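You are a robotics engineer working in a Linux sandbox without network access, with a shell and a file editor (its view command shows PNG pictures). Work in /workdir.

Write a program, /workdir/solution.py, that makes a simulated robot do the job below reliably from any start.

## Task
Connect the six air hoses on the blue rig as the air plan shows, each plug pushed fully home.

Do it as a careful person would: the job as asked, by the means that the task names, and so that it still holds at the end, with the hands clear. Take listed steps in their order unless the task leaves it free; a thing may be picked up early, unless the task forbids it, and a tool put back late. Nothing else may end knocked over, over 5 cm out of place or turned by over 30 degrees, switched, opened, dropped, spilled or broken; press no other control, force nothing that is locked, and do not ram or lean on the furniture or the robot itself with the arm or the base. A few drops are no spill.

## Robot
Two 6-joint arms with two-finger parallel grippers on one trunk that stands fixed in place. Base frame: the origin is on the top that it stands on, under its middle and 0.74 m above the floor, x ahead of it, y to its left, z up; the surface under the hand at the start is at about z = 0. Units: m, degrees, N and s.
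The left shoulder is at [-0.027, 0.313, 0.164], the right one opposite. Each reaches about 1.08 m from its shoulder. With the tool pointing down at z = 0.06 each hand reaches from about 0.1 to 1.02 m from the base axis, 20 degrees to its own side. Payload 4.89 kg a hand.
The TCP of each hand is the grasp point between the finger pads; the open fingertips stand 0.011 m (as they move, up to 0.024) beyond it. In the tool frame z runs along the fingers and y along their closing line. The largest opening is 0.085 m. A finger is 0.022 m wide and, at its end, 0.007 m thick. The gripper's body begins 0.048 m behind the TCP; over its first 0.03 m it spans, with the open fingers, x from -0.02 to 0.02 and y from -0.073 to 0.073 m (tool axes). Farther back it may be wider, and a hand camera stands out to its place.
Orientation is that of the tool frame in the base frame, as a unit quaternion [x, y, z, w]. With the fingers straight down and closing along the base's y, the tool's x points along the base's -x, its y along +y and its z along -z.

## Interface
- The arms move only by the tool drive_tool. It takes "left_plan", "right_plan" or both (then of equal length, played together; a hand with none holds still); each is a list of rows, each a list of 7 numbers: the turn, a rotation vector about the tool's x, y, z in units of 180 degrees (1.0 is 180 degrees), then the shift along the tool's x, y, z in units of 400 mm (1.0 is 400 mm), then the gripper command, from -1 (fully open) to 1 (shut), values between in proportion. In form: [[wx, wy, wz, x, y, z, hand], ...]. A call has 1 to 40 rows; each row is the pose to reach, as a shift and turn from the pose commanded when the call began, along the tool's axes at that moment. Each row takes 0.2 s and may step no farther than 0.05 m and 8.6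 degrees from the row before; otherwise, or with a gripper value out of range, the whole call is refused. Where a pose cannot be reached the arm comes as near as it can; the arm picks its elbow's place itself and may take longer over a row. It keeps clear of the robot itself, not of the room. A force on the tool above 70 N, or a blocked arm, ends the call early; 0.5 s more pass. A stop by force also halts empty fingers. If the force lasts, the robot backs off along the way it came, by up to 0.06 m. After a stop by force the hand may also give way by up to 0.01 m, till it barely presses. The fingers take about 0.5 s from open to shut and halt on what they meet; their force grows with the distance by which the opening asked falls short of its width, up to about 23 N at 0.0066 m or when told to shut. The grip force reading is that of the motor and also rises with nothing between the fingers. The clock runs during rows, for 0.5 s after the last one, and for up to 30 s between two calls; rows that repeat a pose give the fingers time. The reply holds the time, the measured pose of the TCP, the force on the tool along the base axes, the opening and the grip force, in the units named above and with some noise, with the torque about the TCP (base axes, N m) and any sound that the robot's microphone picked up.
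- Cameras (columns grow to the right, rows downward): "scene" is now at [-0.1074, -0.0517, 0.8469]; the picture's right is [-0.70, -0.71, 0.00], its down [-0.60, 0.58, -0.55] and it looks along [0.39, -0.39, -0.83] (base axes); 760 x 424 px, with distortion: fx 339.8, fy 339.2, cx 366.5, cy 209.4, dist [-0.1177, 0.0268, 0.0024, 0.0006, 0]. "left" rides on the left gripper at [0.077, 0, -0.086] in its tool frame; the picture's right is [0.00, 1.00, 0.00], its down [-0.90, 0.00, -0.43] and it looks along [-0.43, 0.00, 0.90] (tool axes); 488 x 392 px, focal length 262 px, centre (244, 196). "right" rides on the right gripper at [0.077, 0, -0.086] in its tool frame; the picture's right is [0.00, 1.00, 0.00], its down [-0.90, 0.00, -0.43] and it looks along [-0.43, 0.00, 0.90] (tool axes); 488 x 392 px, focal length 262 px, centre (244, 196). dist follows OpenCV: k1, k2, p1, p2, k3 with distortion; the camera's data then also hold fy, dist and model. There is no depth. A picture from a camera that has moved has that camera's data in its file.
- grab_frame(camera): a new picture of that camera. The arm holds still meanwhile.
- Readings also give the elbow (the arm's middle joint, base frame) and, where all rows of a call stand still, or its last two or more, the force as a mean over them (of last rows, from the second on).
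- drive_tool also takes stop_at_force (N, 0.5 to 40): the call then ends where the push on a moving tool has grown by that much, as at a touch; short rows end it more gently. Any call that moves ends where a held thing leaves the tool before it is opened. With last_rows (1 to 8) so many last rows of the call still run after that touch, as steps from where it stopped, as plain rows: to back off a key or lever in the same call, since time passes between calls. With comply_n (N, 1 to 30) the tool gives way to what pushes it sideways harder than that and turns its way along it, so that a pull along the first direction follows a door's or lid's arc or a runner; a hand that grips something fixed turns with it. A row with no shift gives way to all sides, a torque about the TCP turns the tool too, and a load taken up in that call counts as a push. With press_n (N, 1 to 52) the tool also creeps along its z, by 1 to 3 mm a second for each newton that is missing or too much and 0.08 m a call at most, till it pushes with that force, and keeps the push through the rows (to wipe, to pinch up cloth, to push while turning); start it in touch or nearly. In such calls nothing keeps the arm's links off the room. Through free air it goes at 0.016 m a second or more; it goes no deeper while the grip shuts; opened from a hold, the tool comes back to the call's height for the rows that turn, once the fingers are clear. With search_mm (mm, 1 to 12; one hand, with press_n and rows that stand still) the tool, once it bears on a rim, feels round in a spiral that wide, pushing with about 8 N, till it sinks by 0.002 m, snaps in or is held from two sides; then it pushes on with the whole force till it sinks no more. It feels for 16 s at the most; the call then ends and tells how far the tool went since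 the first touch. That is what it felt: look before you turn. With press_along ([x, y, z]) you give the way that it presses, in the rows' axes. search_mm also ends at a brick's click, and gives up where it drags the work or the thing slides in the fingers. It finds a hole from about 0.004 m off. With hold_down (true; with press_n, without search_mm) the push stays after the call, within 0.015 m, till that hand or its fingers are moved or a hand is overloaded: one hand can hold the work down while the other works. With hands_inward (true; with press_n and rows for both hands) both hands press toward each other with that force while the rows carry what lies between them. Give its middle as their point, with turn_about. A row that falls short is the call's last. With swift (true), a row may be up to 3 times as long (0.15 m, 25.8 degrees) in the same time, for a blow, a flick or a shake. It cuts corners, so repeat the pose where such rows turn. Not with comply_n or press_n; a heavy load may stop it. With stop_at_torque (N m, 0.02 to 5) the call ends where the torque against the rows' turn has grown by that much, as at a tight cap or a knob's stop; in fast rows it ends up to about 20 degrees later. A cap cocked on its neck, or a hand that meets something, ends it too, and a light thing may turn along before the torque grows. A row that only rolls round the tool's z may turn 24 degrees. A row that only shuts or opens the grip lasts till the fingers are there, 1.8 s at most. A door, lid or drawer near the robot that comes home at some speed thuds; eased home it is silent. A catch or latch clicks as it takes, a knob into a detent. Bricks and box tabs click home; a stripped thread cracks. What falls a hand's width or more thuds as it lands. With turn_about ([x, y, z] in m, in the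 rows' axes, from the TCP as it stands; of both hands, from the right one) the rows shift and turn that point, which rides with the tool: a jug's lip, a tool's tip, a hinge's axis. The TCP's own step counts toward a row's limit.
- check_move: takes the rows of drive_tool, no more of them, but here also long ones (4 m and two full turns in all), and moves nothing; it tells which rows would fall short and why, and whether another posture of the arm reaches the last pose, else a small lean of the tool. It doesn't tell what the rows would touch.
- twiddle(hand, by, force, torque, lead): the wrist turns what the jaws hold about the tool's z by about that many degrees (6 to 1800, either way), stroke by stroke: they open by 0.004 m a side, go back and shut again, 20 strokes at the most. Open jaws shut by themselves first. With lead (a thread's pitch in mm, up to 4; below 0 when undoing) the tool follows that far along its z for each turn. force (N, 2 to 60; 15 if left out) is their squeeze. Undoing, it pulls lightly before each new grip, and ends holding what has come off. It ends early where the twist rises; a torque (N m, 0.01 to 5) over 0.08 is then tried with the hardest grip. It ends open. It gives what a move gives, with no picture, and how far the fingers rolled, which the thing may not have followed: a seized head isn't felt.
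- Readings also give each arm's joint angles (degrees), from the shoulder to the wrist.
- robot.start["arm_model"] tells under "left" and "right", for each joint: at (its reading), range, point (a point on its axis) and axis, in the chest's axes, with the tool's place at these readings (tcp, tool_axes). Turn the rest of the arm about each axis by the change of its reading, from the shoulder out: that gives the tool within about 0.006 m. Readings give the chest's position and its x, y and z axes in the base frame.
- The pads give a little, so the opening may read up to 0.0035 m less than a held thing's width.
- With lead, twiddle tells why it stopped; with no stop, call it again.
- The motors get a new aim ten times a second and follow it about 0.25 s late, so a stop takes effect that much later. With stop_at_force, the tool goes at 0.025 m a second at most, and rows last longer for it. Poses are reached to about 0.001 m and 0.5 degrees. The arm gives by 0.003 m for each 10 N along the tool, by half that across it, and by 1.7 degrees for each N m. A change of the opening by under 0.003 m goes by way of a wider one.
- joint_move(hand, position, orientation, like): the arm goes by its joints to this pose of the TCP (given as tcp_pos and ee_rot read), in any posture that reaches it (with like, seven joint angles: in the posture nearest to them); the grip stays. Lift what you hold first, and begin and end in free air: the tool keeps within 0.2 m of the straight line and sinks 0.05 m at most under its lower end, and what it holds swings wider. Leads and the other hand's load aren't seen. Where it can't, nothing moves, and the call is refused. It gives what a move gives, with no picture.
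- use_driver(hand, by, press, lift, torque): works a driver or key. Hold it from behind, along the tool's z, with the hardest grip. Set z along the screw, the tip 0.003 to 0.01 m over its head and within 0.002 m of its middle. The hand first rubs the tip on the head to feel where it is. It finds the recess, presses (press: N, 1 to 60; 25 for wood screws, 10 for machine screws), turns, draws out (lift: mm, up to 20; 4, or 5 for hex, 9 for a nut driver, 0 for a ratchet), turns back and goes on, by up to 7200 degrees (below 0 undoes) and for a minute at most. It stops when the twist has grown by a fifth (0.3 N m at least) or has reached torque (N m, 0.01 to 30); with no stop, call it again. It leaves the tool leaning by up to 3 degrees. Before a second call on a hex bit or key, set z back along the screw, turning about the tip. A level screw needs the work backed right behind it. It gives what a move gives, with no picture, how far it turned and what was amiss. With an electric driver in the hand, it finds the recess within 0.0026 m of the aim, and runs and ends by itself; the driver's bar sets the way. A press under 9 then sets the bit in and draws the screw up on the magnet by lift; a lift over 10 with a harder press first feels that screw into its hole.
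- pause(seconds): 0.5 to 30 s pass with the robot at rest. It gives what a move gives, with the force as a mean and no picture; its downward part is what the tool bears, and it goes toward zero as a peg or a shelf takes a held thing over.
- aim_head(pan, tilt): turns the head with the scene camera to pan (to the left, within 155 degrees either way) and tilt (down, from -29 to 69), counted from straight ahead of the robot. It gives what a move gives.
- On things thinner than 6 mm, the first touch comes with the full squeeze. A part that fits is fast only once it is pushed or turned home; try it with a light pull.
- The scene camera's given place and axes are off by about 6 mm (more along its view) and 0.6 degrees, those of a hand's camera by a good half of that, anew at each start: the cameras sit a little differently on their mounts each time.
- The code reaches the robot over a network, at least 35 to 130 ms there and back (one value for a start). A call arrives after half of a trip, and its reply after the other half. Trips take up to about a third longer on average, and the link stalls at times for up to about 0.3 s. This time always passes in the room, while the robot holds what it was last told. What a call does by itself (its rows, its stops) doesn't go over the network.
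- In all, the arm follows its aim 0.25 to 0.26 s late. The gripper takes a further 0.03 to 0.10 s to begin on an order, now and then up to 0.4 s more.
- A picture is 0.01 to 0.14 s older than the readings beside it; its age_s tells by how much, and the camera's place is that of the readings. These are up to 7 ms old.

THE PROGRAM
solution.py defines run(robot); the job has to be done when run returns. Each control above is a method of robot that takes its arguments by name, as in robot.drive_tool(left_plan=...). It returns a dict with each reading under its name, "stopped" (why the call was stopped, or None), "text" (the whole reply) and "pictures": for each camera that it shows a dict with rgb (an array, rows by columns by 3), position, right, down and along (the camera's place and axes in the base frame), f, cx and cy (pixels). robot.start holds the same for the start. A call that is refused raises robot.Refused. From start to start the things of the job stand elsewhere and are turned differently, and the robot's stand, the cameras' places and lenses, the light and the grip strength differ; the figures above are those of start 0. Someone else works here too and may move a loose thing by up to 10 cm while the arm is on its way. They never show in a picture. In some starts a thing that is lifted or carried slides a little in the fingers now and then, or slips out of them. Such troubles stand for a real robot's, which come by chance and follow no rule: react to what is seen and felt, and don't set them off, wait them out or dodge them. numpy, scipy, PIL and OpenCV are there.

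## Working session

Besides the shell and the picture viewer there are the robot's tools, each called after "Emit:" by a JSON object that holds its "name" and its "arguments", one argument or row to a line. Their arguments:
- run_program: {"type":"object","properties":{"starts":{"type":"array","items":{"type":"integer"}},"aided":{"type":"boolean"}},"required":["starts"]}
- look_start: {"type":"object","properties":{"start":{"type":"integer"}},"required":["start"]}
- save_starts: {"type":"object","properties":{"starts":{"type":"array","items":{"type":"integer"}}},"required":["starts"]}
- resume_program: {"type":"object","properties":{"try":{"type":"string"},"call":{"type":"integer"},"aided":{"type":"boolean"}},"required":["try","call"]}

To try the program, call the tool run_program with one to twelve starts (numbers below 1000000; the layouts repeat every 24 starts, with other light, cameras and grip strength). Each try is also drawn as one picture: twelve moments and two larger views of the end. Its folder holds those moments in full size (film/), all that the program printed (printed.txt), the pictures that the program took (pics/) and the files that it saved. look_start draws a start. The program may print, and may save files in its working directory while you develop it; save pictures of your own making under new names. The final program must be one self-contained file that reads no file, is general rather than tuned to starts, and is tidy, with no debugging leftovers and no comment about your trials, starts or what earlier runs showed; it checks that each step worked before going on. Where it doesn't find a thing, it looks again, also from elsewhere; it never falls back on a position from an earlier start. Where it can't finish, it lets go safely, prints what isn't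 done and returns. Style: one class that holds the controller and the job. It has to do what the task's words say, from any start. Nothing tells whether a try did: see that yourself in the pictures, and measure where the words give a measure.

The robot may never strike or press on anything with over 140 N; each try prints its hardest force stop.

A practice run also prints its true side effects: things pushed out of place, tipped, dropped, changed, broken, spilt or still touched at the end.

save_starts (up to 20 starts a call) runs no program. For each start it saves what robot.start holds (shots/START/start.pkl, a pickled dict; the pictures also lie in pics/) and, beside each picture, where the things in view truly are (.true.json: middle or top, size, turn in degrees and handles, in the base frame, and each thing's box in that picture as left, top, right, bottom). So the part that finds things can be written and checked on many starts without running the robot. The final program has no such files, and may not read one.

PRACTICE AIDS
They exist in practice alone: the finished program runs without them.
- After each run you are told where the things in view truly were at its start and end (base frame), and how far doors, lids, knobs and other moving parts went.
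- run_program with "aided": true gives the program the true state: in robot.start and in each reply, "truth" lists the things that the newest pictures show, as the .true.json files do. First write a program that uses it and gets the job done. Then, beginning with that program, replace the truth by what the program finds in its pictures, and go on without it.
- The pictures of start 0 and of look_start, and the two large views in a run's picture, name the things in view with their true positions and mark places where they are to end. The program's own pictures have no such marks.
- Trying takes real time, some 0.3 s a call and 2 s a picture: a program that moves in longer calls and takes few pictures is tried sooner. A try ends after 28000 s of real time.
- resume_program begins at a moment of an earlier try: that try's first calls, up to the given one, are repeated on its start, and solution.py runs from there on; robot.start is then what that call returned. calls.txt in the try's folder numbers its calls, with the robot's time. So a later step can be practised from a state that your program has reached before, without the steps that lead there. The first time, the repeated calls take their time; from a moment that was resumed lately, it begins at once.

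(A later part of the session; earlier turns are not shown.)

```bash
cd /workdir && wc -l src/*.py dev/hook.py dev/r1.py && cat src/a_head.py
```

```text
   385 src/a_head.py
   499 src/b_motion.py
   212 src/c_plugs.py
   387 src/d_plan.py
   549 src/e_job.py
   168 dev/hook.py
     8 dev/r1.py
  2208 total
"""Connects six air hoses on the blue rig as the air plan shows."""
import re
from functools import lru_cache
from itertools import permutations, product
from types import SimpleNamespace

import cv2
import numpy as np
from scipy.interpolate import make_interp_spline
from scipy.ndimage import maximum_filter1d, minimum_filter1d
from scipy.optimize import least_squares
from scipy.spatial.transform import Rotation

HANDS = ("left", "right")
OTHER = {"left": "right", "right": "left"}
UP = np.array([0.0, 0.0, 1.0])
LEVEL = np.array([1.0, 1.0, 0.0])

# The right arm; the left one is its mirror image.
MIRROR = np.array([1.0, -1.0, 1.0])
SHOULDER = np.array([0.06, -0.42, 0.164])
JOINT_LOW = np.radians([-165, -90, 16, -60, 18, -168])
JOINT_HIGH = np.radians([165, 107, 160, 267, 162, 168])
JOINT_WEIGHT = np.array([1.6, 1.6, 1.2, 0.8, 0.6, 0.4])
FULL_GAP = 0.085
CAMERA_AT = np.array([0.077, 0.0, -0.086])
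CAMERA_TILT = np.radians(25.5)

# The air plan: the valve and the port of each hose, in the order that leaves the hand the most room.
PLAN = {"orange": ("5", "BLOW"), "yellow": ("4", "GATE SHUT"), "red": ("6", "GATE OPEN"),
        "green": ("3", "KNOCK"), "blue": ("1", "LIFT DOWN"), "black": ("2", "LIFT UP")}

# The rig, from the middle of its plate: ports, and blocks as x, x, y, y, top.
PORTS = {
    "1": (0.069, 0.110, 0.070), "2": (0.069, 0.066, 0.070), "3": (0.069, 0.022, 0.070),
    "4": (0.069, -0.022, 0.070), "5": (0.069, -0.066, 0.070), "6": (0.069, -0.110, 0.070),
    "KNOCK": (-0.012, 0.070, 0.054), "BLOW": (-0.012, -0.064, 0.054),
    "LIFT UP": (-0.089, 0.099, 0.044), "LIFT DOWN": (-0.089, 0.045, 0.044),
    "GATE OPEN": (-0.089, -0.037, 0.044), "GATE SHUT": (-0.089, -0.091, 0.044),
}
PLATE = (-0.130, 0.130, -0.140, 0.140, 0.006)
SOLENOIDS = (0.087, 0.108, -0.126, 0.126, 0.056)
BLOCKS = [
    (0.036, 0.087, -0.128, 0.128, 0.070),
    (-0.043, 0.003, 0.044, 0.093, 0.054), (-0.043, 0.003, -0.089, -0.040, 0.054),
    (-0.119, -0.074, 0.021, 0.121, 0.044), (-0.119, -0.074, -0.115, -0.015, 0.044),
]
RIG_BOXES = [PLATE, SOLENOIDS] + BLOCKS
# The plan's card, from the middle of its front edge: it leans back, and has coloured bars at these places up its face.
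CARD_SIDE, CARD_TOP = 0.21, 0.266
CARD_SLOPE = np.array([0.5, 0, 0.75 ** 0.5])
CARD_SHEAR = np.array([[1, 0, 0], [0, 1, 0], [-CARD_SLOPE[0] / CARD_SLOPE[2], 0, 1]])
CARD_BARS = {"red": 0.031, "orange": 0.068, "yellow": 0.105, "green": 0.142}
BAR_ENDS = (-0.025, 0.125)

# Hue in degrees and saturation, against the white of the rig's blocks.
TINTS = {"blue": (221, 0.60), "green": (135, 0.52), "yellow": (46, 0.72), "orange": (23.5, 0.76), "red": (0.5, 0.68),
         "brass": (40.5, 0.68)}
# What must not show beside a plug. Shadows are black too, but less so than a black plug.
BESIDE = {colour: "blackest" if colour == "black" else colour for colour in PLAN}
# A plug's parts from its shoulder toward its tip: start, end, radius.
STEM, SLEEVE, CONE, STUB = (0, 0.030, 0.00375), (-0.024, 0, 0.007), (-0.032, -0.024, 0.0047), (-0.045, -0.032, 0.003)
HOSE_LENGTH = 0.31
# How deep a plug's tip sinks at these distances from the middle of a port.
MOUTH = (0.0009, 0.0016, 0.0022, 0.0032), (0.007, 0.002, 0.001, 0)
# What the fingers may grip, and how: the tool's lean from square to it in degrees, and 1 with the camera toward the tip.
WIDTHS = {"sleeve": 0.014, "stem": 0.0075, "hose": 0.006}
GRIPS = {"sleeve": [(10, -1), (20, -1), (30, -1), (40, -1), (0, 1), (25, 1), (40, 1), (48, 1), (55, 1), (62, 1)],
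         "stem": [(-25, 1), (0, 1), (20, 1), (-25, -1), (0, -1), (20, -1)],
         "hose": [(0, 1), (25, 1), (25, -1), (48, 1)]}
GRASP_GAP = 0.026
LEAD_IN = 0.075
RELEASE = 0.025
# Heights of a plug over its port on its way in, and the sides from which the hand may come.
DESCENT = np.array([0.10, 0.07, 0.04, 0.001])
AZIMUTHS = np.arange(0, 360, 10)
# What it costs to pass a hose from hand to hand once more.
PASSING = 0.9

# The robot's mast and head as spheres: x, y, z, radius.
MAST = np.vstack([[(0, 0, 0.0, 0.06), (0, 0, 0.05, 0.055), (-0.02, 0, 0.105, 0.04), (0.03, 0, 0.107, 0.036),
                   (0.068, 0, 0.107, 0.036)], np.linspace((0.005, 0, 0.1, 0.031), (-0.16, 0, 0.92, 0.031), 24),
                  (-0.13, 0, 0.85, 0.17)])


def unit(v):
    v = np.asarray(v, float)
    return v / np.maximum(np.linalg.norm(v, axis=-1, keepdims=True), 1e-12)


def cross(a, b):
    a, b = np.asarray(a), np.asarray(b)
    return a[..., [1, 2, 0]] * b[..., [2, 0, 1]] - a[..., [2, 0, 1]] * b[..., [1, 2, 0]]


def heading(degrees):
    """Level unit vectors at these azimuths."""
    a = np.radians(degrees)
    return np.stack([np.cos(a), np.sin(a), np.zeros_like(a)], -1)


def frame(z, x):
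    """Rotation matrices with this z axis and an x axis as near to the given one as can be."""
    z, x = np.broadcast_arrays(unit(z), np.asarray(x, float))
    x = unit(x - z * (x * z).sum(-1, keepdims=True))
    return np.stack([x, cross(z, x), z], -1)


def distances(points, others):
    """The distance of each point from each of a list of others."""
    flat = np.reshape(points, (-1, others.shape[1]))
    left = np.column_stack([-2 * others, np.ones(len(others)), np.einsum("ij,ij->i", others, others)])
    right = np.column_stack([flat, np.einsum("ij,ij->i", flat, flat), np.ones(len(flat))])
    squared = left.astype(np.float32) @ right.astype(np.float32).T
    return np.sqrt(np.abs(squared, out=squared), out=squared).T.reshape(np.shape(points)[:-1] + (len(others),))


def off_spheres(points, spheres):
    """The distance of each point from the nearest of these spheres, given as rows of x, y, z, radius."""
    gaps = distances(points, spheres[:, :3])
    gaps -= spheres[:, 3].astype(np.float32)
    return gaps.min(-1, initial=1.0)


def box_distance(points, box):
    """Signed distance from a box that stands on the ground, given as x, x, y, y, top."""
    x, y, z = points[..., 0], points[..., 1], points[..., 2]
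    dx, dy, dz = np.maximum(box[0] - x, x - box[1]), np.maximum(box[2] - y, y - box[3]), z - box[4]
    outside = np.sqrt(np.maximum(dx, 0) ** 2 + np.maximum(dy, 0) ** 2 + np.maximum(dz, 0) ** 2)
    return outside + np.minimum(np.maximum(np.maximum(dx, dy), dz), 0)


def box_range(eye, sight, boxes):
    """How far these lines of sight go before they meet one of the boxes; 2 m at most."""
    nearest = np.full(sight.shape[:-1], 2.0)
    for x0, x1, y0, y1, top in boxes:
        low, high = [(np.array(corner) - eye) / (sight + 1e-9) for corner in ((x0, y0, -0.01), (x1, y1, top))]
        enter, leave = np.minimum(low, high).max(-1), np.maximum(low, high).min(-1)
        nearest = np.where((0 < enter) & (enter < leave), np.minimum(nearest, enter), nearest)
    return nearest


def link_axes(q):
    """The right arm's directions: up, shoulder axis, upper arm, forearm, wrist link, tool z, x and y."""
    pan, lift, elbow, bend, swing, roll = [q[..., i, None] for i in range(6)]
    out = heading(np.degrees(pan[..., 0]))
    normal = cross(UP, out)
    upper = out * np.sin(lift) + UP * np.cos(lift)
    fore = out * np.sin(lift + elbow) + UP * np.cos(lift + elbow)
    wrist = out * np.cos(lift + elbow - bend) - UP * np.sin(lift + elbow - bend)
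    z = normal * np.cos(swing) + cross(normal, wrist) * np.sin(swing)
    x = -wrist * np.cos(roll) - cross(z, wrist) * np.sin(roll)
    return np.stack([0 * out + UP, normal, upper, fore, wrist, z, x, cross(z, x)], -2)


def forward(hand, q):
    axes = link_axes(np.asarray(q, float))
    mirror = MIRROR if hand == "left" else 1.0
    p = SHOULDER + np.array([0, 0.134, 0.425, 0.392, 0.1, 0.242, 0, 0]) @ axes
    return p * mirror, frame(axes[..., 5, :] * mirror, axes[..., 6, :] * mirror)


def inverse(hand, p, rot):
    """Joint angles for tool poses, in the elbow-up posture; not a number where out of reach."""
    mirror = MIRROR if hand == "left" else 1.0
    x, z = rot[..., 0] * mirror, rot[..., 2] * mirror
    w = p * mirror - 0.242 * z - SHOULDER
    with np.errstate(invalid="ignore", divide="ignore"):
        pan = np.arctan2(w[..., 1], w[..., 0]) - np.arcsin(0.134 / np.hypot(w[..., 0], w[..., 1]))
        out = heading(np.degrees(pan))
        normal = cross(UP, out)
        wrist = unit(cross(z, normal))
        v = w - 0.1 * wrist
        reach, rise = (v * out).sum(-1), v[..., 2]
        elbow = np.arccos((reach ** 2 + rise ** 2 - 0.425 ** 2 - 0.392 ** 2) / (2 * 0.425 * 0.392))
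        lift = np.arctan2(reach, rise) - np.arctan2(0.392 * np.sin(elbow), 0.425 + 0.392 * np.cos(elbow))
        bend = (lift + elbow - np.arctan2(-wrist[..., 2], (wrist * out).sum(-1)) + 1.33) % (2 * np.pi) - 1.33
        roll = np.arctan2(-(x * cross(z, wrist)).sum(-1), -(x * wrist).sum(-1))
        swing = np.arccos((z * normal).sum(-1))
        return np.stack([wrap(pan), lift, elbow, bend, swing, roll], -1)


def posture_margin(q):
    """How far the arm is from folding too tightly, and its wrist from passing over the shoulder."""
    _, lift, elbow, bend, swing, roll = np.degrees(q).T
    most = 137 + 7 * ramp(bend, 20, 80) + 12 * (((roll + 27) % 180 - 90) / 45) ** 2
    reach = np.sin(np.radians([lift, lift + elbow, lift + elbow - bend + 90])).T @ (0.425, 0.392, 0.1)
    return np.min([0.002 * np.maximum(143 - elbow, 135 - swing), 0.002 * (most - swing), 0.5 * (reach - 0.06)], 0)


def finger_reach(gap):
    """How far the fingertips stand beyond the TCP at this opening."""
    return np.sqrt(0.0575 ** 2 - (0.037 - (0.0854 - gap) / 2) ** 2) - 0.033


@lru_cache(maxsize=None)
def arm_model(gap):
    """The arm as spheres: part (base, upper arm, forearm, wrist, hand, finger), weights of link_axes, radius."""
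    def chain(part, start, end, radius, count):
        return [[part, *c, *[0] * (8 - len(c)), radius] for c in np.linspace(start, end, count)]

    wrist = [0, 0.134, 0.425, 0.392, 0.1]
    tip, half = finger_reach(gap), gap / 2
    hand = [(4, 0, 0, -0.115, 0.040), (4, 0, 0, -0.092, 0.038), (4, 0.083, 0, -0.099, 0.022),
            (4, 0.055, 0, -0.117, 0.014)]
    for s in (-1, 1):
        hand += [(4, 0, s * 0.047, -0.072, 0.020), (4, 0, s * (0.034 + 0.5 * half), tip - 0.068, 0.015),
                 (4, 0, s * (0.006 + 0.6 * half), tip - 0.062, 0.018), (4, 0, s * (0.017 + half), tip - 0.047, 0.015)]
        for x in (-0.007, 0.007):
            hand += [(5, x, s * (0.008 + half), tip - 0.028, 0.008), (5, x, s * (0.005 + half), tip - 0.015, 0.005),
                     (5, x, s * (0.004 + half), tip - 0.004, 0.004)]
    table = np.array(
        chain(0, [-0.13], [0.02], 0.062, 4)
        + chain(1, [0, 0.05], [0, 0.155], 0.062, 3) + chain(1, [0, 0.138, 0.05], [0, 0.138, 0.375], 0.052, 7)
        + chain(2, [0, 0.02, 0.425], [0, 0.155, 0.425], 0.062, 3)
        + chain(2, [0, 0.007, 0.425, 0.06], [0, 0.007, 0.425, 0.35], 0.042, 7)
        + chain(3, [0, -0.013, 0.425, 0.392], [0, 0.095, 0.425, 0.392], 0.043, 3)
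        + chain(3, wrist[:4] + [-0.015], wrist[:4] + [0.06], 0.043, 3)
        + chain(3, wrist + [-0.02], wrist + [0.10], 0.042, 4)
        + [[part, *wrist, 0.242 + z, x, y, radius] for part, x, y, z, radius in hand])
    return table[:, 0], table[:, 1:9], table[:, 9]


def arm_spheres(hand, q, gap):
    part, weights, radius = arm_model(gap)
    return part, (SHOULDER + weights @ link_axes(q)) * (MIRROR if hand == "left" else 1.0), radius


def arms_apart(hand, q, gap, other, other_gap):
    """How much farther than need be the two arms are from each other, for rows of joint angles of both."""
    spheres = []
    for part, centres, radius in (arm_spheres(hand, q, gap), arm_spheres(OTHER[hand], other, other_gap)):
        spheres.append((centres.astype(np.float32), np.float32(radius + np.interp(part, (3, 4, 5), (0.025, 0.008, 0.002)))))
    (a, a_radius), (b, b_radius) = spheres
    squared = (a * a).sum(-1)[..., None] + (b * b).sum(-1)[..., None, :] - 2 * a @ np.swapaxes(b, -1, -2)
    return ((np.sqrt(np.abs(squared)) - b_radius).min(-1) - a_radius).min(-1)


def project(view, points):
    c = (np.asarray(points, float) - view.pos) @ view.rot.T
    depth = np.maximum(c[..., 2], 1e-3)
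    x, y = c[..., 0] / depth, c[..., 1] / depth
    if view.dist.any():
        k1, k2, p1, p2, k3 = view.dist
        r2 = np.minimum(x * x + y * y, 2.5)
        k = 1 + r2 * (k1 + r2 * (k2 + r2 * k3))
        x, y = x * k + 2 * p1 * x * y + p2 * (r2 + 2 * x * x), y * k + p1 * (r2 + 2 * y * y) + 2 * p2 * x * y
    return np.stack([view.lens[0, 0] * x + view.lens[0, 2], view.lens[1, 1] * y + view.lens[1, 2]], -1)


def rays(view, pixels):
    flat = cv2.undistortPoints(np.asarray(pixels, float).reshape(-1, 1, 2), view.lens, view.dist)[:, 0]
    return unit(np.column_stack([flat, np.ones(len(flat))]) @ view.rot).reshape(np.shape(pixels)[:-1] + (3,))


def coarse_pixels(view):
    height, width = view.rgb.shape[:2]
    return np.stack(np.meshgrid(np.arange(1.5, width, 4), np.arange(1.5, height, 4)), -1)


def sample(image, pixels):
    """The image's values at these pixel positions; zero outside it."""
    flat = np.clip(pixels, -9, 9999).astype(np.float32).reshape(-1, 2)
    grid = np.concatenate([flat, np.zeros((-len(flat) % 1024, 2), np.float32)]).reshape(-1, 1024, 2)
    out = cv2.remap(image, grid, None, cv2.INTER_LINEAR).reshape((-1,) + image.shape[2:])
    return out[:len(flat)].reshape(pixels.shape[:-1] + image.shape[2:])


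def visible(view, points, colour="black"):
    """From 0 to 1, whether a picture shows these points. Black things don't show in front of the robot either."""
    pixels, distance = project(view, points), np.linalg.norm(points - view.pos, axis=-1)
    free = sample(view.clear, pixels) if colour == "black" else ramp(sample(view.to_robot, pixels) - distance, 0, 0.01)
    return free * ramp(distance - sample(view.range, pixels), 0.015, 0.005)


def ramp(value, low, high):
    return np.clip((value - low) / (high - low), 0, 1)


def plug_frame(azimuth, pitch=0.0, roll=0.0):
    """Axes of a plug, with z toward its tip, from angles in degrees; it points down at pitch 0."""
    level, pitch = heading(azimuth), np.radians(pitch)[..., None]
    axes = frame(level * np.sin(pitch) - UP * np.cos(pitch), level * np.cos(pitch) + UP * np.sin(pitch))
    return axes @ frame(UP, heading(roll))


def grip_pose(part, lean, face, depth):
    """The tool's place and axes in the plug's frame, with the fingers ending this far beyond its axis."""
    s, c = np.sin(np.radians(lean)), np.cos(np.radians(lean))
    z = np.array([-c, 0, s])
    place = {"sleeve": -0.0062 - 0.011 * c, "stem": 0.018 + 0.012 * max(s, 0), "hose": -0.036 - 0.011 * c}[part]
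    fingertip = np.array([0.011 * abs(s) - depth, 0, place])
    return fingertip - finger_reach(WIDTHS[part]) * z, frame(z, face * np.array([s, 0, c]))


def usual_hold(hand, colour, part, way):
    """A hold on this part of a plug, for planning ahead."""
    at, axes = grip_pose(part, *way, 0.007)
    return SimpleNamespace(hand=hand, plug=plug_at(colour, UP, -UP), at=at, axes=axes, inward=np.zeros(3))


def twin_port(port):
    """The port that the air plan joins to this one."""
    return next(pair[pair[0] == port] for pair in PLAN.values() if port in pair)


def card_at(place, yaw, doubt):
    """The plan's card, with the room that it may take up as a box that leans like it."""
    axes = frame(UP, heading(yaw))
    return SimpleNamespace(place=place, axes=axes, doubt=doubt, to_box=axes @ CARD_SHEAR,
                           box=(-0.004 - 0.1 * doubt, 1.0, -CARD_SIDE - doubt, CARD_SIDE + doubt, CARD_TOP + 0.004))


def plug_at(colour, shoulder, along, score=1.0, doubt=0.02, tail=HOSE_LENGTH, inward=(0, 0, 0)):
    """A plug, how far off its place may be, the length of hose behind it, and the side to which that hose tends to bend."""
    return SimpleNamespace(colour=colour, shoulder=shoulder, along=along, middle=shoulder - 0.012 * along, score=score,
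                           doubt=doubt, tail=tail, inward=np.array(inward, float))


def side_toward(along, way, sure):
    """The side of a plug that faces this way; shorter than 1 if the way leads less far aside than is sure."""
    side = way - along * (way @ along)
    return side / max(np.linalg.norm(side), sure)


def hindrance(points, weight, berth=0.007):
    """Points of a hose, how much it matters to push them, and how far a hand should keep from them."""
    return SimpleNamespace(points=points, weight=weight, berth=berth)


def hanging_from(hold, shoulder, axes):
    """The shoulder and direction of the far plug where it hangs from a held one; the hose keeps some of its bend."""
    along, inward = axes[..., 2], axes @ hold.inward
    curl = inward * LEVEL / (1 - 0.75 * inward[..., 2:])
    return (shoulder - along * (0.08, 0.08, 0.122) + 0.053 * curl - 0.7 * hold.plug.tail * UP,
            unit(0.5 * unit(along * LEVEL + 0.6 * curl) - UP))


def laid_flat(shoulder, along, tolerance):
    """A plug's pose, set flat on the table if it nearly is."""
    if abs(shoulder[2] + along[2] * SLEEVE[0] / 2 - SLEEVE[2]) > tolerance or abs(along[2]) > 0.055:
        return shoulder, along
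    return np.r_[shoulder[:2], SLEEVE[2]], unit(along * LEVEL)


def hose_curve(start, start_along, end, end_along):
    """The curve of a hose between two plugs, given by their shoulders and directions."""
    start, start_along, end, end_along = [v[..., None, :] for v in (start, start_along, end, end_along)]
    t, pull = np.linspace(0, 1, 31)[:, None], 0.15
    chord = (1 - t) ** 2 * (1 + 2 * t) * (start + CONE[0] * start_along) + t ** 2 * (3 - 2 * t) * (end + CONE[0] * end_along)
    bulge = -3 * t * (1 - t) * ((1 - t) * start_along + t * end_along)
    for _ in range(6):
        used = np.linalg.norm(np.diff(chord + pull * bulge, axis=-2), axis=-1, keepdims=True).sum(-2, keepdims=True)
        pull = np.clip(pull + 0.7 * (HOSE_LENGTH - used), 0.02, 0.25)
    return chord + pull * bulge


def hose_strain(first, second):
    """For two plugs given as shoulder and axes: the length of hose that they need, and its twist in radians."""
    chord = second[0] - first[0] + CONE[0] * (second[1][..., 2] - first[1][..., 2])
    length, way, marks = np.linalg.norm(chord, axis=-1), unit(chord), []
    for tangent, mark in ((-first[1][..., 2], first[1][..., 0]), (second[1][..., 2], second[1][..., 0])):
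        cosine = np.clip((tangent * way).sum(-1), -0.9999, 1)
        length = length + 0.04 * (np.arccos(cosine) - np.sqrt(1 - cosine ** 2)) + 0.25 * ramp(cosine, -0.7, -1)
        marks.append(mark - ((mark * way).sum(-1) / (1 + cosine))[..., None] * (tangent + way))
    return length, np.arctan2((cross(*marks) * way).sum(-1), (marks[0] * marks[1]).sum(-1))


def wrap(angle):
    return (angle + np.pi) % (2 * np.pi) - np.pi


def remembered(method):
    """Keeps what a planning method returns for the same ports and holds, till the plans are cleared."""
    def recall(self, *args):
        key = method, *[(arg.hand, arg.plug.colour, arg.plug.tail, arg.at.tobytes(), arg.axes.tobytes())
                        if isinstance(arg, SimpleNamespace) else arg for arg in args]
        if key not in self.plans:
            self.plans[key] = method(self, *args)
        return self.plans[key]
    return recall


class Failed(Exception):
    """A step did not work."""
```

```bash
cd /workdir && cat src/b_motion.py
```

```text
class HoseJob:
    def __init__(self, robot):
        self.robot, self.state = robot, robot.start
        self.aim = {hand: self.pose(hand) for hand in HANDS}
        self.gap = {hand: FULL_GAP for hand in HANDS}
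        self.mount = {camera: np.zeros(6) for camera in HANDS + ("scene",)}
        self.white = {camera: np.ones(3, np.float32) for camera in HANDS + ("scene",)}
        self.rig = None
        self.card = None
        self.rig_fit = {}
        self.refused = {hand: [] for hand in HANDS}
        self.parking = {}
        self.seated = {}
        self.hoses = {}
        self.loose = {}
        self.lying = {}
        self.fallen = {}
        self.held = {}
        self.fitter = None
        self.twist = 0.0
        self.missed = []
        self.mistaken = []
        self.blocked = []
        self.plans = {}
        self.failures = dict.fromkeys(PLAN, 0)
        self.overview = []
        self.working = None
        self.rng = np.random.default_rng(0)

    # ------------------------------------------------------------------ the room

    def pose(self, hand):
        return np.array(self.state[hand + "_tcp_pos"]), Rotation.from_quat(self.state[hand + "_ee_rot"]).as_matrix()

    def joints(self, hand):
        return inverse(hand, *self.aim[hand])

    def port(self, name, hand=None):
        """Where a port is, as measured with this hand's camera."""
        if hand not in self.rig_fit:
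            return self.rig + PORTS[name]
        fit = self.rig_fit[hand]
        return fit[:3] + Rotation.from_rotvec(fit[3:]).apply(PORTS[name])

    def opening(self, hand):
        return max(self.gap[hand], WIDTHS["sleeve"])

    def body(self, hand):
        """An arm as it stands, as rows of x, y, z, radius."""
        _, centres, radius = arm_spheres(hand, self.joints(hand), self.opening(hand))
        return np.column_stack([centres, radius])

    def feet(self):
        """The feet of the mast and the arms, as rows of x, y, z, radius."""
        return np.vstack([MAST[:2]] + [self.body(hand)[:1] * [1, 1, 0, 1.5] for hand in HANDS])

    def seated_plugs(self, hand):
        """The plugs that are home, as rows of x, y, z, radius."""
        return np.reshape([(*self.port(name, hand) + UP * z, radius) for name in self.seated
                           for z, radius in ((0.007, 0.0075), (0.017, 0.0075), (0.028, 0.0055))], (-1, 4))

    def hose_points(self, but=None):
        """The room that the hoses off the table and their free plugs may take up, as rows of x, y, z, radius."""
        sway = np.sin(np.linspace(0, np.pi, 31))
        hoses = [np.column_stack([hose, 0.003 + sway * (0.015 if self.connected(colour) else 0.04)])
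                 for colour, hose in self.hoses.items() if colour != but]
        return np.vstack([MAST[:0]] + hoses + [(*plug.middle, plug.doubt) for colour, plug in self.loose.items() if colour != but])

    def off_rig(self, points):
        return np.min([box_distance(points - self.rig, box) for box in RIG_BOXES], 0)

    def off_card(self, points):
        return CARD_SLOPE[2] * box_distance((points - self.card.place) @ self.card.to_box, self.card.box)

    def sight_range(self, eye, sight):
        """How far these lines of sight go before they meet the rig or the card."""
        card = box_range((eye - self.card.place) @ self.card.to_box, sight @ self.card.to_box, [self.card.box])
        return np.minimum(box_range(eye - self.rig, sight, RIG_BOXES), card)

    def margins(self, hand, q, gap=None, room=0.0, other=None, but=None):
        """The arm's free distance from each kind of obstacle, in columns.

        With room, further columns ask for that much more, also from the hoses but one.
        The other arm is taken as it stands unless its joint angles are given.
        """
        flat, gap = np.reshape(q, (-1, 6)), gap or self.opening(hand)
        other = self.joints(OTHER[hand]) if other is None else other
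        out = np.full((len(flat), 16), -1.0)
        valid = np.flatnonzero(np.all((flat >= JOINT_LOW) & (flat <= JOINT_HIGH), -1))
        for rows in np.array_split(valid, len(valid) // 400 + 1) if len(valid) else []:
            part, p, r = arm_spheres(hand, flat[rows], gap)
            rel, moving, outer, links = p - self.rig, part > 0, part > 2, r + np.where(part < 4, 0.012, 0.0)
            squares, inner = np.einsum("...i,...i", p, p), part < 3
            own = squares[:, None, outer] + squares[:, inner, None] - 2 * p[:, inner] @ p[:, outer].transpose(0, 2, 1)
            own = np.sqrt(np.abs(own)) - r[inner, None]
            refused = np.reshape(self.refused[hand] + [np.full(6, 9.0)], (-1, 6))
            arm = arms_apart(hand, flat[rows], gap, other[rows] if other.ndim > 1 else other, self.opening(OTHER[hand]))
            table, rig, mast, *rest, hoses = [m.min(-1) for m in (
                (p[..., 2] - links - 0.025 * (part < 4))[:, outer],
                self.off_rig(p[:, outer]) - (links + 0.005 * (part == 4))[outer],
                off_spheres(p, MAST) - r - np.where(part < 4, 0.03, 0.012),
                (np.minimum(0.366 - rel[..., 0], rel[..., 1] + 0.516) - r)[:, moving],
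                (box_distance(rel, (-1.5, -0.495, -0.6, -0.12, 0.92)) - r)[:, moving],
                (self.off_card(p) - links)[:, moving],
                np.minimum(own[:, part[inner] < 2].min(1) - r[outer] - 0.035, posture_margin(flat[rows])[:, None]),
                (own[:, part[inner] == 2].min(1) - r[outer] - 0.025)[:, part[outer] > 3],
                0.2 * distances(flat[rows] * JOINT_WEIGHT, refused * JOINT_WEIGHT) - 0.025,
                off_spheres(p[:, outer], self.seated_plugs(hand)) - links[outer],
                off_spheres(p[:, outer], self.hose_points(but) if room else MAST[:0]) - r[outer])]
            out[rows] = np.column_stack([table, rig, mast, arm, *rest, table - room, rig - room, mast - room / 3,
                                         arm - room / 2, hoses - room])
        return out.reshape(np.shape(q)[:-1] + (16,))

    def clearance(self, hand, q, **options):
        return self.margins(hand, q, **options).min(-1)

    # ------------------------------------------------------------------ moving

    def route(self, start, goal, scale, margins, turns=600):
        """Fine steps from start to goal with no margin below zero, by a tree from each end; None if none is found.

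        A margin that is below zero at an end may be as low near that end.
        """
        ends = np.array([start, goal]) * scale
        slack = np.minimum(margins(ends / scale) - 0.002, 0)
        if slack.min() < -0.5:
            return None

        def edge(a, b):
            return np.linspace(a, b, int(np.abs(b - a).max() / 0.035) + 2)

        def free(steps):
            near = ramp(np.abs(steps[:, None] - ends).max(-1), 0.8, 0.25)
            return (margins(steps / scale) >= (near[..., None] * slack).min(1)).all(-1)

        path = list(ends) if free(edge(*ends)).all() else None
        trees = [[[ends[0]]], [[ends[1]]]]
        for turn in range(0 if path else turns):
            tree, far_tree = trees[turn % 2], trees[1 - turn % 2]
            target = ends[0] + (ends[1] - ends[0]) * self.rng.random() + self.rng.normal(size=len(start)) * (0.2 + turn / 300)
            branch = min(tree, key=lambda nodes: np.linalg.norm(nodes[-1] - target))
            steps = edge(branch[-1], target)[:30]
            last = np.argmin(np.append(free(steps), False)) - 2
            if last < 1:
                continue
            tree.append(branch + [steps[last]])
            far = min(far_tree, key=lambda nodes: np.linalg.norm(nodes[-1] - steps[last]))
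            if free(edge(steps[last], far[-1])).all():
                path = (tree[-1] + far[::-1])[::-1 if turn % 2 else 1]
                for _ in range(40):
                    s, t = np.sort(self.rng.uniform(0, len(path) - 1, 2))
                    a, b = [path[int(u)] + u % 1 * (path[int(u) + 1] - path[int(u)]) for u in (s, t)]
                    if int(s) < int(t) and free(edge(a, b)).all():
                        path = path[:int(s) + 1] + [a, b] + path[int(t) + 1:]
                break
        return path and np.concatenate([edge(a, b)[1:] for a, b in zip(path, path[1:])]) / scale

    def drive(self, poses, **options):
        """Sends rows of tool poses for one hand or both as one call. Returns whether the call ran to its end."""
        plans = {}
        for hand, (points, rots) in poses.items():
            p0, r0 = self.aim[hand]
            grip = np.full(len(points), np.clip(1 - 2 * self.gap[hand] / FULL_GAP, -1, 1))
            turns = Rotation.from_matrix(r0.T @ rots).as_rotvec() / np.pi
            plans[hand + "_plan"] = np.column_stack([turns, (points - p0) @ r0 / 0.4, grip]).tolist()
        self.state = self.robot.drive_tool(**plans, **options)
        short = dict(re.findall(r"(left|right) hand out of reach.*?row (\d+)", self.state["text"]))
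        for hand, (points, rots) in poses.items():
            if hand in short:
                row = min(int(short[hand]), len(points) - 1)
                self.refused[hand].append(np.nan_to_num(inverse(hand, points[row], rots[row])))
            self.aim[hand] = self.pose(hand)
        whole = not short and not self.state["stopped"]
        for hand in poses:
            self.keep_posture(hand)
        return whole

    def keep_posture(self, hand):
        """Brings an arm back to the elbow-up posture if it has swung into another."""
        q = np.degrees(self.joints(hand))
        if np.abs(np.delete(self.state[hand + "_joint angles"], 2) - q)[:3].max() > 15:
            self.state = self.robot.joint_move(hand=hand, position=self.state[hand + "_tcp_pos"],
                                               orientation=self.state[hand + "_ee_rot"], like=np.insert(q, 2, 0).tolist())
            self.aim[hand] = self.pose(hand)

    def follow(self, steps, speed=1.0):
        """Drives one hand or both through fine steps of joint angles; by feel with a hose in hand or near one."""
        steps = {hand: np.vstack([self.joints(hand), q]) for hand, q in steps.items()}
        spans = 1e-9
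        for hand, q in steps.items():
            points, rots = forward(hand, q)
            turns = Rotation.from_matrix(rots[:-1].transpose(0, 2, 1) @ rots[1:]).magnitude()
            spans = np.maximum(spans, np.maximum(np.linalg.norm(np.diff(points, axis=0), axis=1) / 0.04, turns / 0.14))
        marks = np.append(0, np.cumsum(spans / speed))
        at = np.append(np.linspace(0, marks[-1], int(marks[-1]) + 2)[1:], marks[-1])
        rows = {hand: make_interp_spline(marks, q, 1)(at) for hand, q in steps.items()}
        near = np.any([(self.margins(hand, q, room=0.03)[:, -1] < 0) | (hand in self.held) for hand, q in rows.items()], 0)
        near = minimum_filter1d(maximum_filter1d(near, 7, mode="nearest"), 5, mode="nearest")
        cuts = np.r_[0, np.flatnonzero(np.diff(near)) + 1, len(at)]
        return all(self.drive({hand: forward(hand, q[k:min(k + 40, end)]) for hand, q in rows.items()},
                              **({"stop_at_force": 10} if near[k] else {}))
                   for start, end in zip(cuts, cuts[1:]) for k in range(start, end, 40))

    def way_out(self, hand, q, room):
        """Steps that draw the hand back along its fingers till it has this much room, as far as that helps."""
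        p, rot = forward(hand, q)
        steps = inverse(hand, p - np.arange(0, 0.13, 0.01)[:, None] * rot[:, 2], rot[None])
        margins = self.margins(hand, steps, room=room)
        useful = (margins[:-1].min(-1) < 0) & (margins[1:] > np.minimum(margins[:-1] - 0.001, 0.002)).all(-1)
        useful &= np.abs(np.diff(steps, axis=0)).max(-1) < 0.3
        return np.vstack([q, steps[1:np.argmin(np.append(useful, False)) + 1]])

    def go(self, hand, goal, room=0.03):
        """Takes the empty hand to these joint angles on a path that keeps clear of everything."""
        for _ in range(4):
            leave, arrive = self.way_out(hand, self.joints(hand), room), self.way_out(hand, goal, room)[::-1]
            routes = (self.route(leave[-1], arrive[0], JOINT_WEIGHT, lambda q: self.margins(hand, q, room=room * share), turns)
                      for share, turns in ((1, 200), (0.5, 300), (0.1, 600)))
            steps = next((steps for steps in routes if steps is not None), None)
            if steps is None:
                break
            if self.follow({hand: np.vstack([leave, steps, arrive])}):
                return
            if self.state["stopped"]:
                self.withdraw(hand)
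        raise Failed("no free way for the %s arm" % hand)

    def open_lengths(self, hand, points):
        """For rows of places that begin where the hand is: its joint angles, and how many places it can go through."""
        q = inverse(hand, points, self.aim[hand][1][None])
        flat = q.reshape(-1, 6)
        steps = {name: flat if name == hand else np.tile(self.joints(name), (len(flat), 1)) for name in self.held}
        margins = (self.carry_margins(steps, 0) if hand in self.held else self.margins(hand, flat)).reshape(q.shape[:-1] + (-1,))
        free = (margins > np.minimum(margins[..., :1, :], 0) - 0.002).all(-1)
        free &= np.abs(np.diff(q, axis=-2, prepend=q[..., :1, :])).max(-1) < 0.25
        return q, np.maximum(np.cumprod(free, -1).sum(-1), 1)

    def shift(self, hand, way, **options):
        """Moves a hand straight by this much, or as far as it can go."""
        points = self.aim[hand][0] + np.linspace(0, 1, int(np.linalg.norm(way) / 0.005) + 2)[:, None] * way
        return self.line(hand, points[self.open_lengths(hand, points)[1] - 1], step=0.01, **options)

    def give_way(self, hand):
        """Yields to what pulls on a hand. Returns the side of the hand, seen along its fingers, on which that acts."""
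        z = self.aim[hand][1][:, 2]
        force, torque = (np.array(self.state[hand + name]) for name in ("_contact_force", "_wrist_torque"))
        if np.linalg.norm(force) < 2:
            return np.zeros(3)
        self.shift(hand, 0.02 * unit(force))
        side = cross(force, torque + 0.09 * cross(z, force)) / (force @ force) - 0.03 * unit(force)
        return unit(side - z * (side @ z))

    def withdraw(self, hand):
        """Takes a hand out from among the hoses; where one holds it, the hand steps aside and tries again.

        Returns whether the hand came free.
        """
        t, tried = np.linspace(0, 1, 13)[:, None], []
        for _ in range(4 if hand in self.held else 10):
            caught = self.give_way(hand) if self.state["stopped"] else np.zeros(3)
            p, rot = self.aim[hand]
            asides = np.vstack([np.zeros(3), heading(np.arange(0, 360, 45)) @ rot.T]).repeat(3, 0)
            outs = np.tile(unit([-rot[:, 2], UP - rot[:, 2], UP]), (9, 1))
            ways = np.array([0.05 * aside * ramp(t, 0, 0.33) + 0.13 * out * ramp(t, 0.33 * aside.any(), 1)
                             for aside, out in zip(asides, outs)])
            q, lengths = self.open_lengths(hand, p + ways)
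            own = self.held[hand].plug.colour if hand in self.held else None
            brushing = self.brushing(hand, np.nan_to_num(q)[..., None, :], self.arches(own)) + np.zeros(q.shape[:2])
            cost = np.where(np.arange(13) < lengths[:, None], brushing, 3).mean(-1) + 0.15 * asides.any(-1) + asides @ caught
            cost += 0.05 * outs @ rot[:, 2] + sum(ramp(np.abs(ways - way).max((1, 2)), 0.07, 0) for way in tried)
            k = cost.argmin()
            tried.append(ways[k])
            if self.drive({hand: (p + ways[k, :lengths[k]], np.tile(rot, (lengths[k], 1, 1)))}, stop_at_force=8):
                return True
        return False

    def line(self, hand, p=None, rot=None, gap=None, step=0.03, hold=1, **options):
        """A straight move, or with no pose a change of the opening alone."""
        p0, r0 = self.aim[hand]
        p, rot = p0 if p is None else p, r0 if rot is None else rot
        if gap is not None:
            self.gap[hand] = gap
        turn = Rotation.from_matrix(r0.T @ rot).as_rotvec()
        count = max(1, int(np.ceil(max(np.linalg.norm(p - p0) / step, np.linalg.norm(turn) / np.radians(6)))))
        t = np.minimum(np.arange(1, count + hold + 1) / count, 1)[:, None]
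        return self.drive({hand: (p0 + t * (p - p0), r0 @ Rotation.from_rotvec(t * turn).as_matrix())}, **options)

    def choose_parking(self):
        """For each arm, a raised posture out of the other one's way."""
        q = np.radians([[pan, lift, elbow, lift + elbow + tilt, swing, 0] for pan in range(-120, 31, 10)
                        for lift, elbow in ((-10, 60), (0, 40), (-20, 60)) for tilt in (0, 45) for swing in (90, 130)])
        for hand in HANDS:
            lane = np.linspace(self.body(OTHER[hand])[0, :3], self.rig, 8) * LEVEL + UP * 0.45
            part, centres, radius = arm_spheres(hand, q, FULL_GAP)
            away = (distances(centres, lane).min(-1) - radius)[:, part > 2].min(-1)
            merit = np.minimum(away, 0.42) + 5 * np.minimum(self.clearance(hand, q, other=self.parking.get(OTHER[hand])), 0.025)
            self.parking[hand] = q[np.argmax(merit - 0.01 * np.abs(q - np.radians([0, -10, 60, 50, 90, 0])).sum(-1))]

    def park(self, hand):
        try:
            if np.abs(self.parking[hand] - self.joints(hand)).max() > 0.05:
                self.go(hand, self.parking[hand])
        except Failed as trouble:
            print("%s; it stays where it is" % trouble)

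    # ------------------------------------------------------------------ looking

    def view_of(self, camera, picture):
        u, _, vt = np.linalg.svd(np.array([picture["right"], picture["down"], picture["along"]], float))
        lens = np.array([[picture["f"], 0, picture["cx"] - 0.5], [0, picture.get("fy", picture["f"]), picture["cy"] - 0.5],
                         [0, 0, 1]])
        view = SimpleNamespace(camera=camera, rgb=picture["rgb"], given=(np.array(picture["position"], float), u @ vt),
                               lens=lens, dist=np.array(picture.get("dist", np.zeros(5)), float), maps={})
        self.place(view, self.mount[camera])
        spheres = np.vstack([self.body(hand) for hand in HANDS] + [MAST])
        offset, radius = spheres[:, :3] - view.pos, spheres[:, 3] * 1.15 + 0.001
        distance = np.linalg.norm(offset, axis=1)
        outside = distance > radius + (0.1 if camera == "scene" else 0.012)
        height, width = view.rgb.shape[:2]
        sight = rays(view, coarse_pixels(view))
        hits = sight @ offset[outside].T > np.sqrt(distance[outside] ** 2 - radius[outside] ** 2)
        view.clear = cv2.resize(1 - hits.any(-1).astype(np.float32), (width, height))
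        nearest = np.where(hits, (distance - 0.5 * radius)[outside], 2).min(-1, initial=2).astype(np.float32)
        view.to_robot = cv2.resize(nearest, (width, height), interpolation=cv2.INTER_NEAREST)
        if self.card:
            self.note_range(view)
        return view

    def note_range(self, view):
        """Records for each pixel how far away the rig or the card is."""
        ranges = self.sight_range(view.pos, rays(view, coarse_pixels(view)))
        view.range = cv2.resize(ranges.astype(np.float32), view.clear.shape[::-1])

    @staticmethod
    def place(view, mount):
        pos, rot = view.given
        view.pos, view.rot = pos + mount[:3] @ rot, Rotation.from_rotvec(mount[3:]).as_matrix() @ rot

    def look(self, camera):
        return self.view_of(camera, self.robot.grab_frame(camera=camera)["pictures"][camera])

    def look_at(self, hand, targets, ranges, elevations, cost=None, room=0.03):
        """Takes a picture of some points from a free vantage: near, unhidden and low in cost(way back, camera axes)."""
        targets = np.atleast_2d(targets)
        azimuth, elevation, roll, distance = np.reshape(
            np.meshgrid(np.arange(0, 360, 20), np.radians(elevations), np.arange(0, 360, 45), ranges), (4, -1))
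        back = heading(azimuth) * np.cos(elevation)[:, None] + UP * np.sin(elevation)[:, None]
        eye = targets.mean(0) + back * distance[:, None]
        axes = frame(-back, heading(azimuth + 90)) @ frame(UP, heading(roll))
        rot = axes @ Rotation.from_rotvec([0, CAMERA_TILT - (0.17 if self.gap[hand] < 0.05 else 0.04), 0]).as_matrix()
        q = inverse(hand, eye - rot @ CAMERA_AT, rot)
        total = 0.2 * np.abs((q - self.joints(hand)) * JOINT_WEIGHT).max(-1) + 4 * (distance - ranges[0])
        total = total + (cost(back, axes) if cost else 0)
        total[~np.all((q >= JOINT_LOW) & (q <= JOINT_HIGH), -1)] = np.inf
        order = np.argsort(total)[:np.isfinite(total).sum()]
        fixed = np.vstack([self.body(OTHER[hand]), MAST, self.seated_plugs(hand)])
        for k in range(0, len(order), 400):
            free = order[k:k + 400][self.clearance(hand, q[order[k:k + 400]], room=room) > 0.004]
            if len(free) == 0:
                continue
            part, own, radius = arm_spheres(hand, q[free], self.opening(hand))
            centres = np.concatenate([own, np.tile(fixed[:, :3], (len(free), 1, 1))], 1) - eye[free, None]
            radius, length = np.append(radius, fixed[:, 3]), np.linalg.norm(centres, axis=-1)[:, None]
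            sight = targets - eye[free, None]
            along = unit(sight) @ centres.transpose(0, 2, 1)
            hidden = ((along > 0.03) & (length ** 2 - along ** 2 < (1.2 * radius) ** 2)).any(-1)
            local = sight @ axes[free]
            hidden |= (np.abs(local[..., :2]) > local[..., 2:] * (0.55, 0.8)).any(-1)
            hidden |= self.sight_range(eye[free, None], unit(sight)) < np.linalg.norm(sight, axis=-1) - 0.005
            goals, total = q[free], total[free] + 6 * hidden.mean(-1)
            for _ in range(3):
                try:
                    self.go(hand, goals[total.argmin()], room)
                    return self.look(hand)
                except Failed:
                    total += 5 * ramp(np.abs((goals - goals[total.argmin()]) * JOINT_WEIGHT).max(-1), 1.5, 0)
            break
        return None

    # ------------------------------------------------------------------ the rig

    def find_rig(self):
        """Finds the blue plate with its white blocks; the head looks round if the first pictures don't show it."""
        x, y = np.mgrid[-0.2:0.95:0.005, -1.1:1.1:0.005]
        grid = np.stack([*np.mgrid[-32:33, -34:35] * 0.005, np.full((65, 69), -1.0)], -1)
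        plate = (box_distance(grid, PLATE) < -0.002) & np.all([box_distance(grid, b) > 0.004 for b in RIG_BOXES[1:]], 0)
        layers = [(PLATE[4], plate - 0.7 * (box_distance(grid, PLATE) > 0.003))]
        layers += [(block[4], -1.0 * (box_distance(grid, block) < -0.003)) for block in BLOCKS]
        views = [self.view_of(camera, picture) for camera, picture in self.state["pictures"].items()]
        score = np.zeros(x.shape)
        for pan in (0, -50, 50, None):
            for view in views:
                rgb = cv2.GaussianBlur(view.rgb.astype(np.float32), (0, 0), 0.7) + 6
                blue = ramp(np.log(rgb[..., 2] / rgb[..., 0]), 0.2, 0.5) * view.clear
                for z, kernel in layers:
                    seen = sample(blue, project(view, np.stack([x, y, 0 * x + z], -1)))
                    score += cv2.filter2D(seen, -1, kernel / plate.sum(), borderType=cv2.BORDER_CONSTANT)
            if score.max() > 0.22:
                self.rig = np.array([x.flat[score.argmax()], y.flat[score.argmax()], 0.0])
                self.card = card_at(self.rig + (0.135, 0, 0), 0.0, 0.12)
                return
            if pan is not None:
                self.state = self.robot.aim_head(pan=pan, tilt=55)
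                views = [self.look("scene")]
        raise Failed("the rig was not found")

    def port_scores(self, view, reach):
        """For each port, how well a blue ring fits at each half millimetre round its expected place."""
        rgb = view.rgb.astype(np.float32) + 8
        blue = np.log(rgb[..., 2] / rgb[..., 0])
        radius = np.hypot(*np.mgrid[-24:25, -24:25]) * 0.0005
        ring = ((radius > 0.0046) & (radius < 0.0078)) - 0.4 * ((radius >= 0.0078) & (radius < 0.0098))
        ring = cv2.GaussianBlur(ring.astype(np.float32), (0, 0), 1.2)
        n = 24 + round(reach / 0.0005)
        grid = np.stack([*np.mgrid[-n:n + 1, -n:n + 1] * 0.0005, np.zeros((2 * n + 1, 2 * n + 1))], -1)
        return {name: cv2.matchTemplate(sample(blue, project(view, self.port(name, view.camera) + grid)), ring,
                                        cv2.TM_CCOEFF_NORMED) for name in PORTS}

    def spot_ports(self, view, reach):
        """The pixel positions of the ports that a picture shows clearly."""
        found = {}
        for name, score in self.port_scores(view, reach).items():
            i, j = np.unravel_index(score.argmax(), score.shape)
            if score[i, j] > 0.8 and 0 < min(i, j) and max(i, j) < len(score) - 1:
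                shift = [k - len(score) // 2 + 0.5 * (a - c) / (a - 2 * b + c)
                         for k, (a, b, c) in ((i, score[i - 1:i + 2, j]), (j, score[i, j - 1:j + 2]))]
                found[name] = project(view, self.port(name, view.camera) + np.append(shift, 0) * 0.0005)
        return found

    def calibrate(self, hand):
        """Measures the rig's pose and the seat of this hand's camera from pictures of the ports."""
        views = []

        def novelty(back, axes):
            likeness = [(axes[..., 0] @ -v.rot[1]) * 0.5 + 2 * back @ -v.rot[2] for v in views]
            return np.max(likeness, 0) if views else -2 * back[:, 2]

        def errors(x):
            self.rig_fit[hand] = x[:6]
            out = [x[2:3] / 0.01, x[3:5] / 0.01, x[6:9] / 0.03, x[9:] / 0.05]
            for view, found in zip(views, spots):
                self.place(view, x[6:])
                out += [project(view, self.port(name, hand)) - pixel for name, pixel in found.items()]
            return np.concatenate(out)

        x = np.r_[self.rig, np.zeros(9)]
        for _ in range(7):
            view = self.look_at(hand, [self.port(name) for name in PORTS], (0.3, 0.37), (50, 65, 85), novelty, 0.06)
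            if view is None:
                break
            if not views:
                total = sum(cv2.dilate(s, np.ones((5, 5))) for s in self.port_scores(view, 0.035).values())
                x[:2] += (np.array(np.unravel_index(total.argmax(), total.shape)) - len(total) // 2) * 0.0005
                self.rig_fit[hand] = x[:6]
            views.append(view)
            spots = [self.spot_ports(v, 0.012) for v in views]
            x = least_squares(errors, x, loss="soft_l1", f_scale=0.3, x_scale="jac").x
            spread = np.median(np.abs(errors(x)))
            self.rig, self.mount[hand] = np.append(x[:2], 0), x[6:]
            if sum(len(found) >= 6 for found in spots) >= 4 and spread < 0.4:
                self.balance(hand, views)
                return views
        self.rig_fit.pop(hand, None)
        self.mount[hand] = np.zeros(6)
        return []

    def balance(self, camera, views):
        """Takes the camera's white from the tops of the blocks."""
        spots = np.array([self.port(name, camera) + (0.003, side, 0) for name in PORTS for side in (-0.014, 0.014)])
        seen = np.vstack([sample(view.rgb * (view.clear[..., None] > 0.9), project(view, spots)) for view in views])
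        seen = seen[(seen.max(1) < 245) & (seen.min(1) > 30)].astype(np.float32)
        if len(seen):
            self.white[camera] = np.median(seen / seen[:, 1:2], 0)

    def find_card(self, views):
        """Measures where the plan's card stands, by its coloured bars."""
        low, high = BAR_ENDS
        spots = np.array([(0, y, 0) + rise * CARD_SLOPE for rise in (-0.003, 0.003)
                          for y in (low + 0.003, low + 0.02, high - 0.02, high - 0.003, low - 0.003, high + 0.003)])
        signs = np.tile([1, 1, 1, 1, -1, -1], 2) / 8
        best = np.r_[self.rig[:2] + (0.14, 0), 0]
        for reach, counts in (((0.036, 0.14, 8), (19, 36, 9)), ((0.005, 0.01, 2.4), (11, 11, 13))):
            poses = best + np.array(list(product(*[np.linspace(-r, r, count) for r, count in zip(reach, counts)])))
            scores, axes = 0, frame(UP, heading(poses[:, 2]))
            for colour, rise in CARD_BARS.items():
                points = poses[:, None] * LEVEL + (spots + rise * CARD_SLOPE) @ axes.transpose(0, 2, 1)
                total, weights = 0, 0.5
                for view in views:
                    pixels = project(view, points)
                    seen = sample(view.clear, pixels)
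                    total, weights = total + seen * sample(self.tint(view, colour), pixels), weights + seen
                scores = scores + (total / weights) @ signs / len(CARD_BARS)
            best = poses[scores.argmax()]
        if scores.max() > 0.35:
            self.card = card_at(best * LEVEL, best[2], 0.004)
            for view in views:
                self.note_range(view)
```

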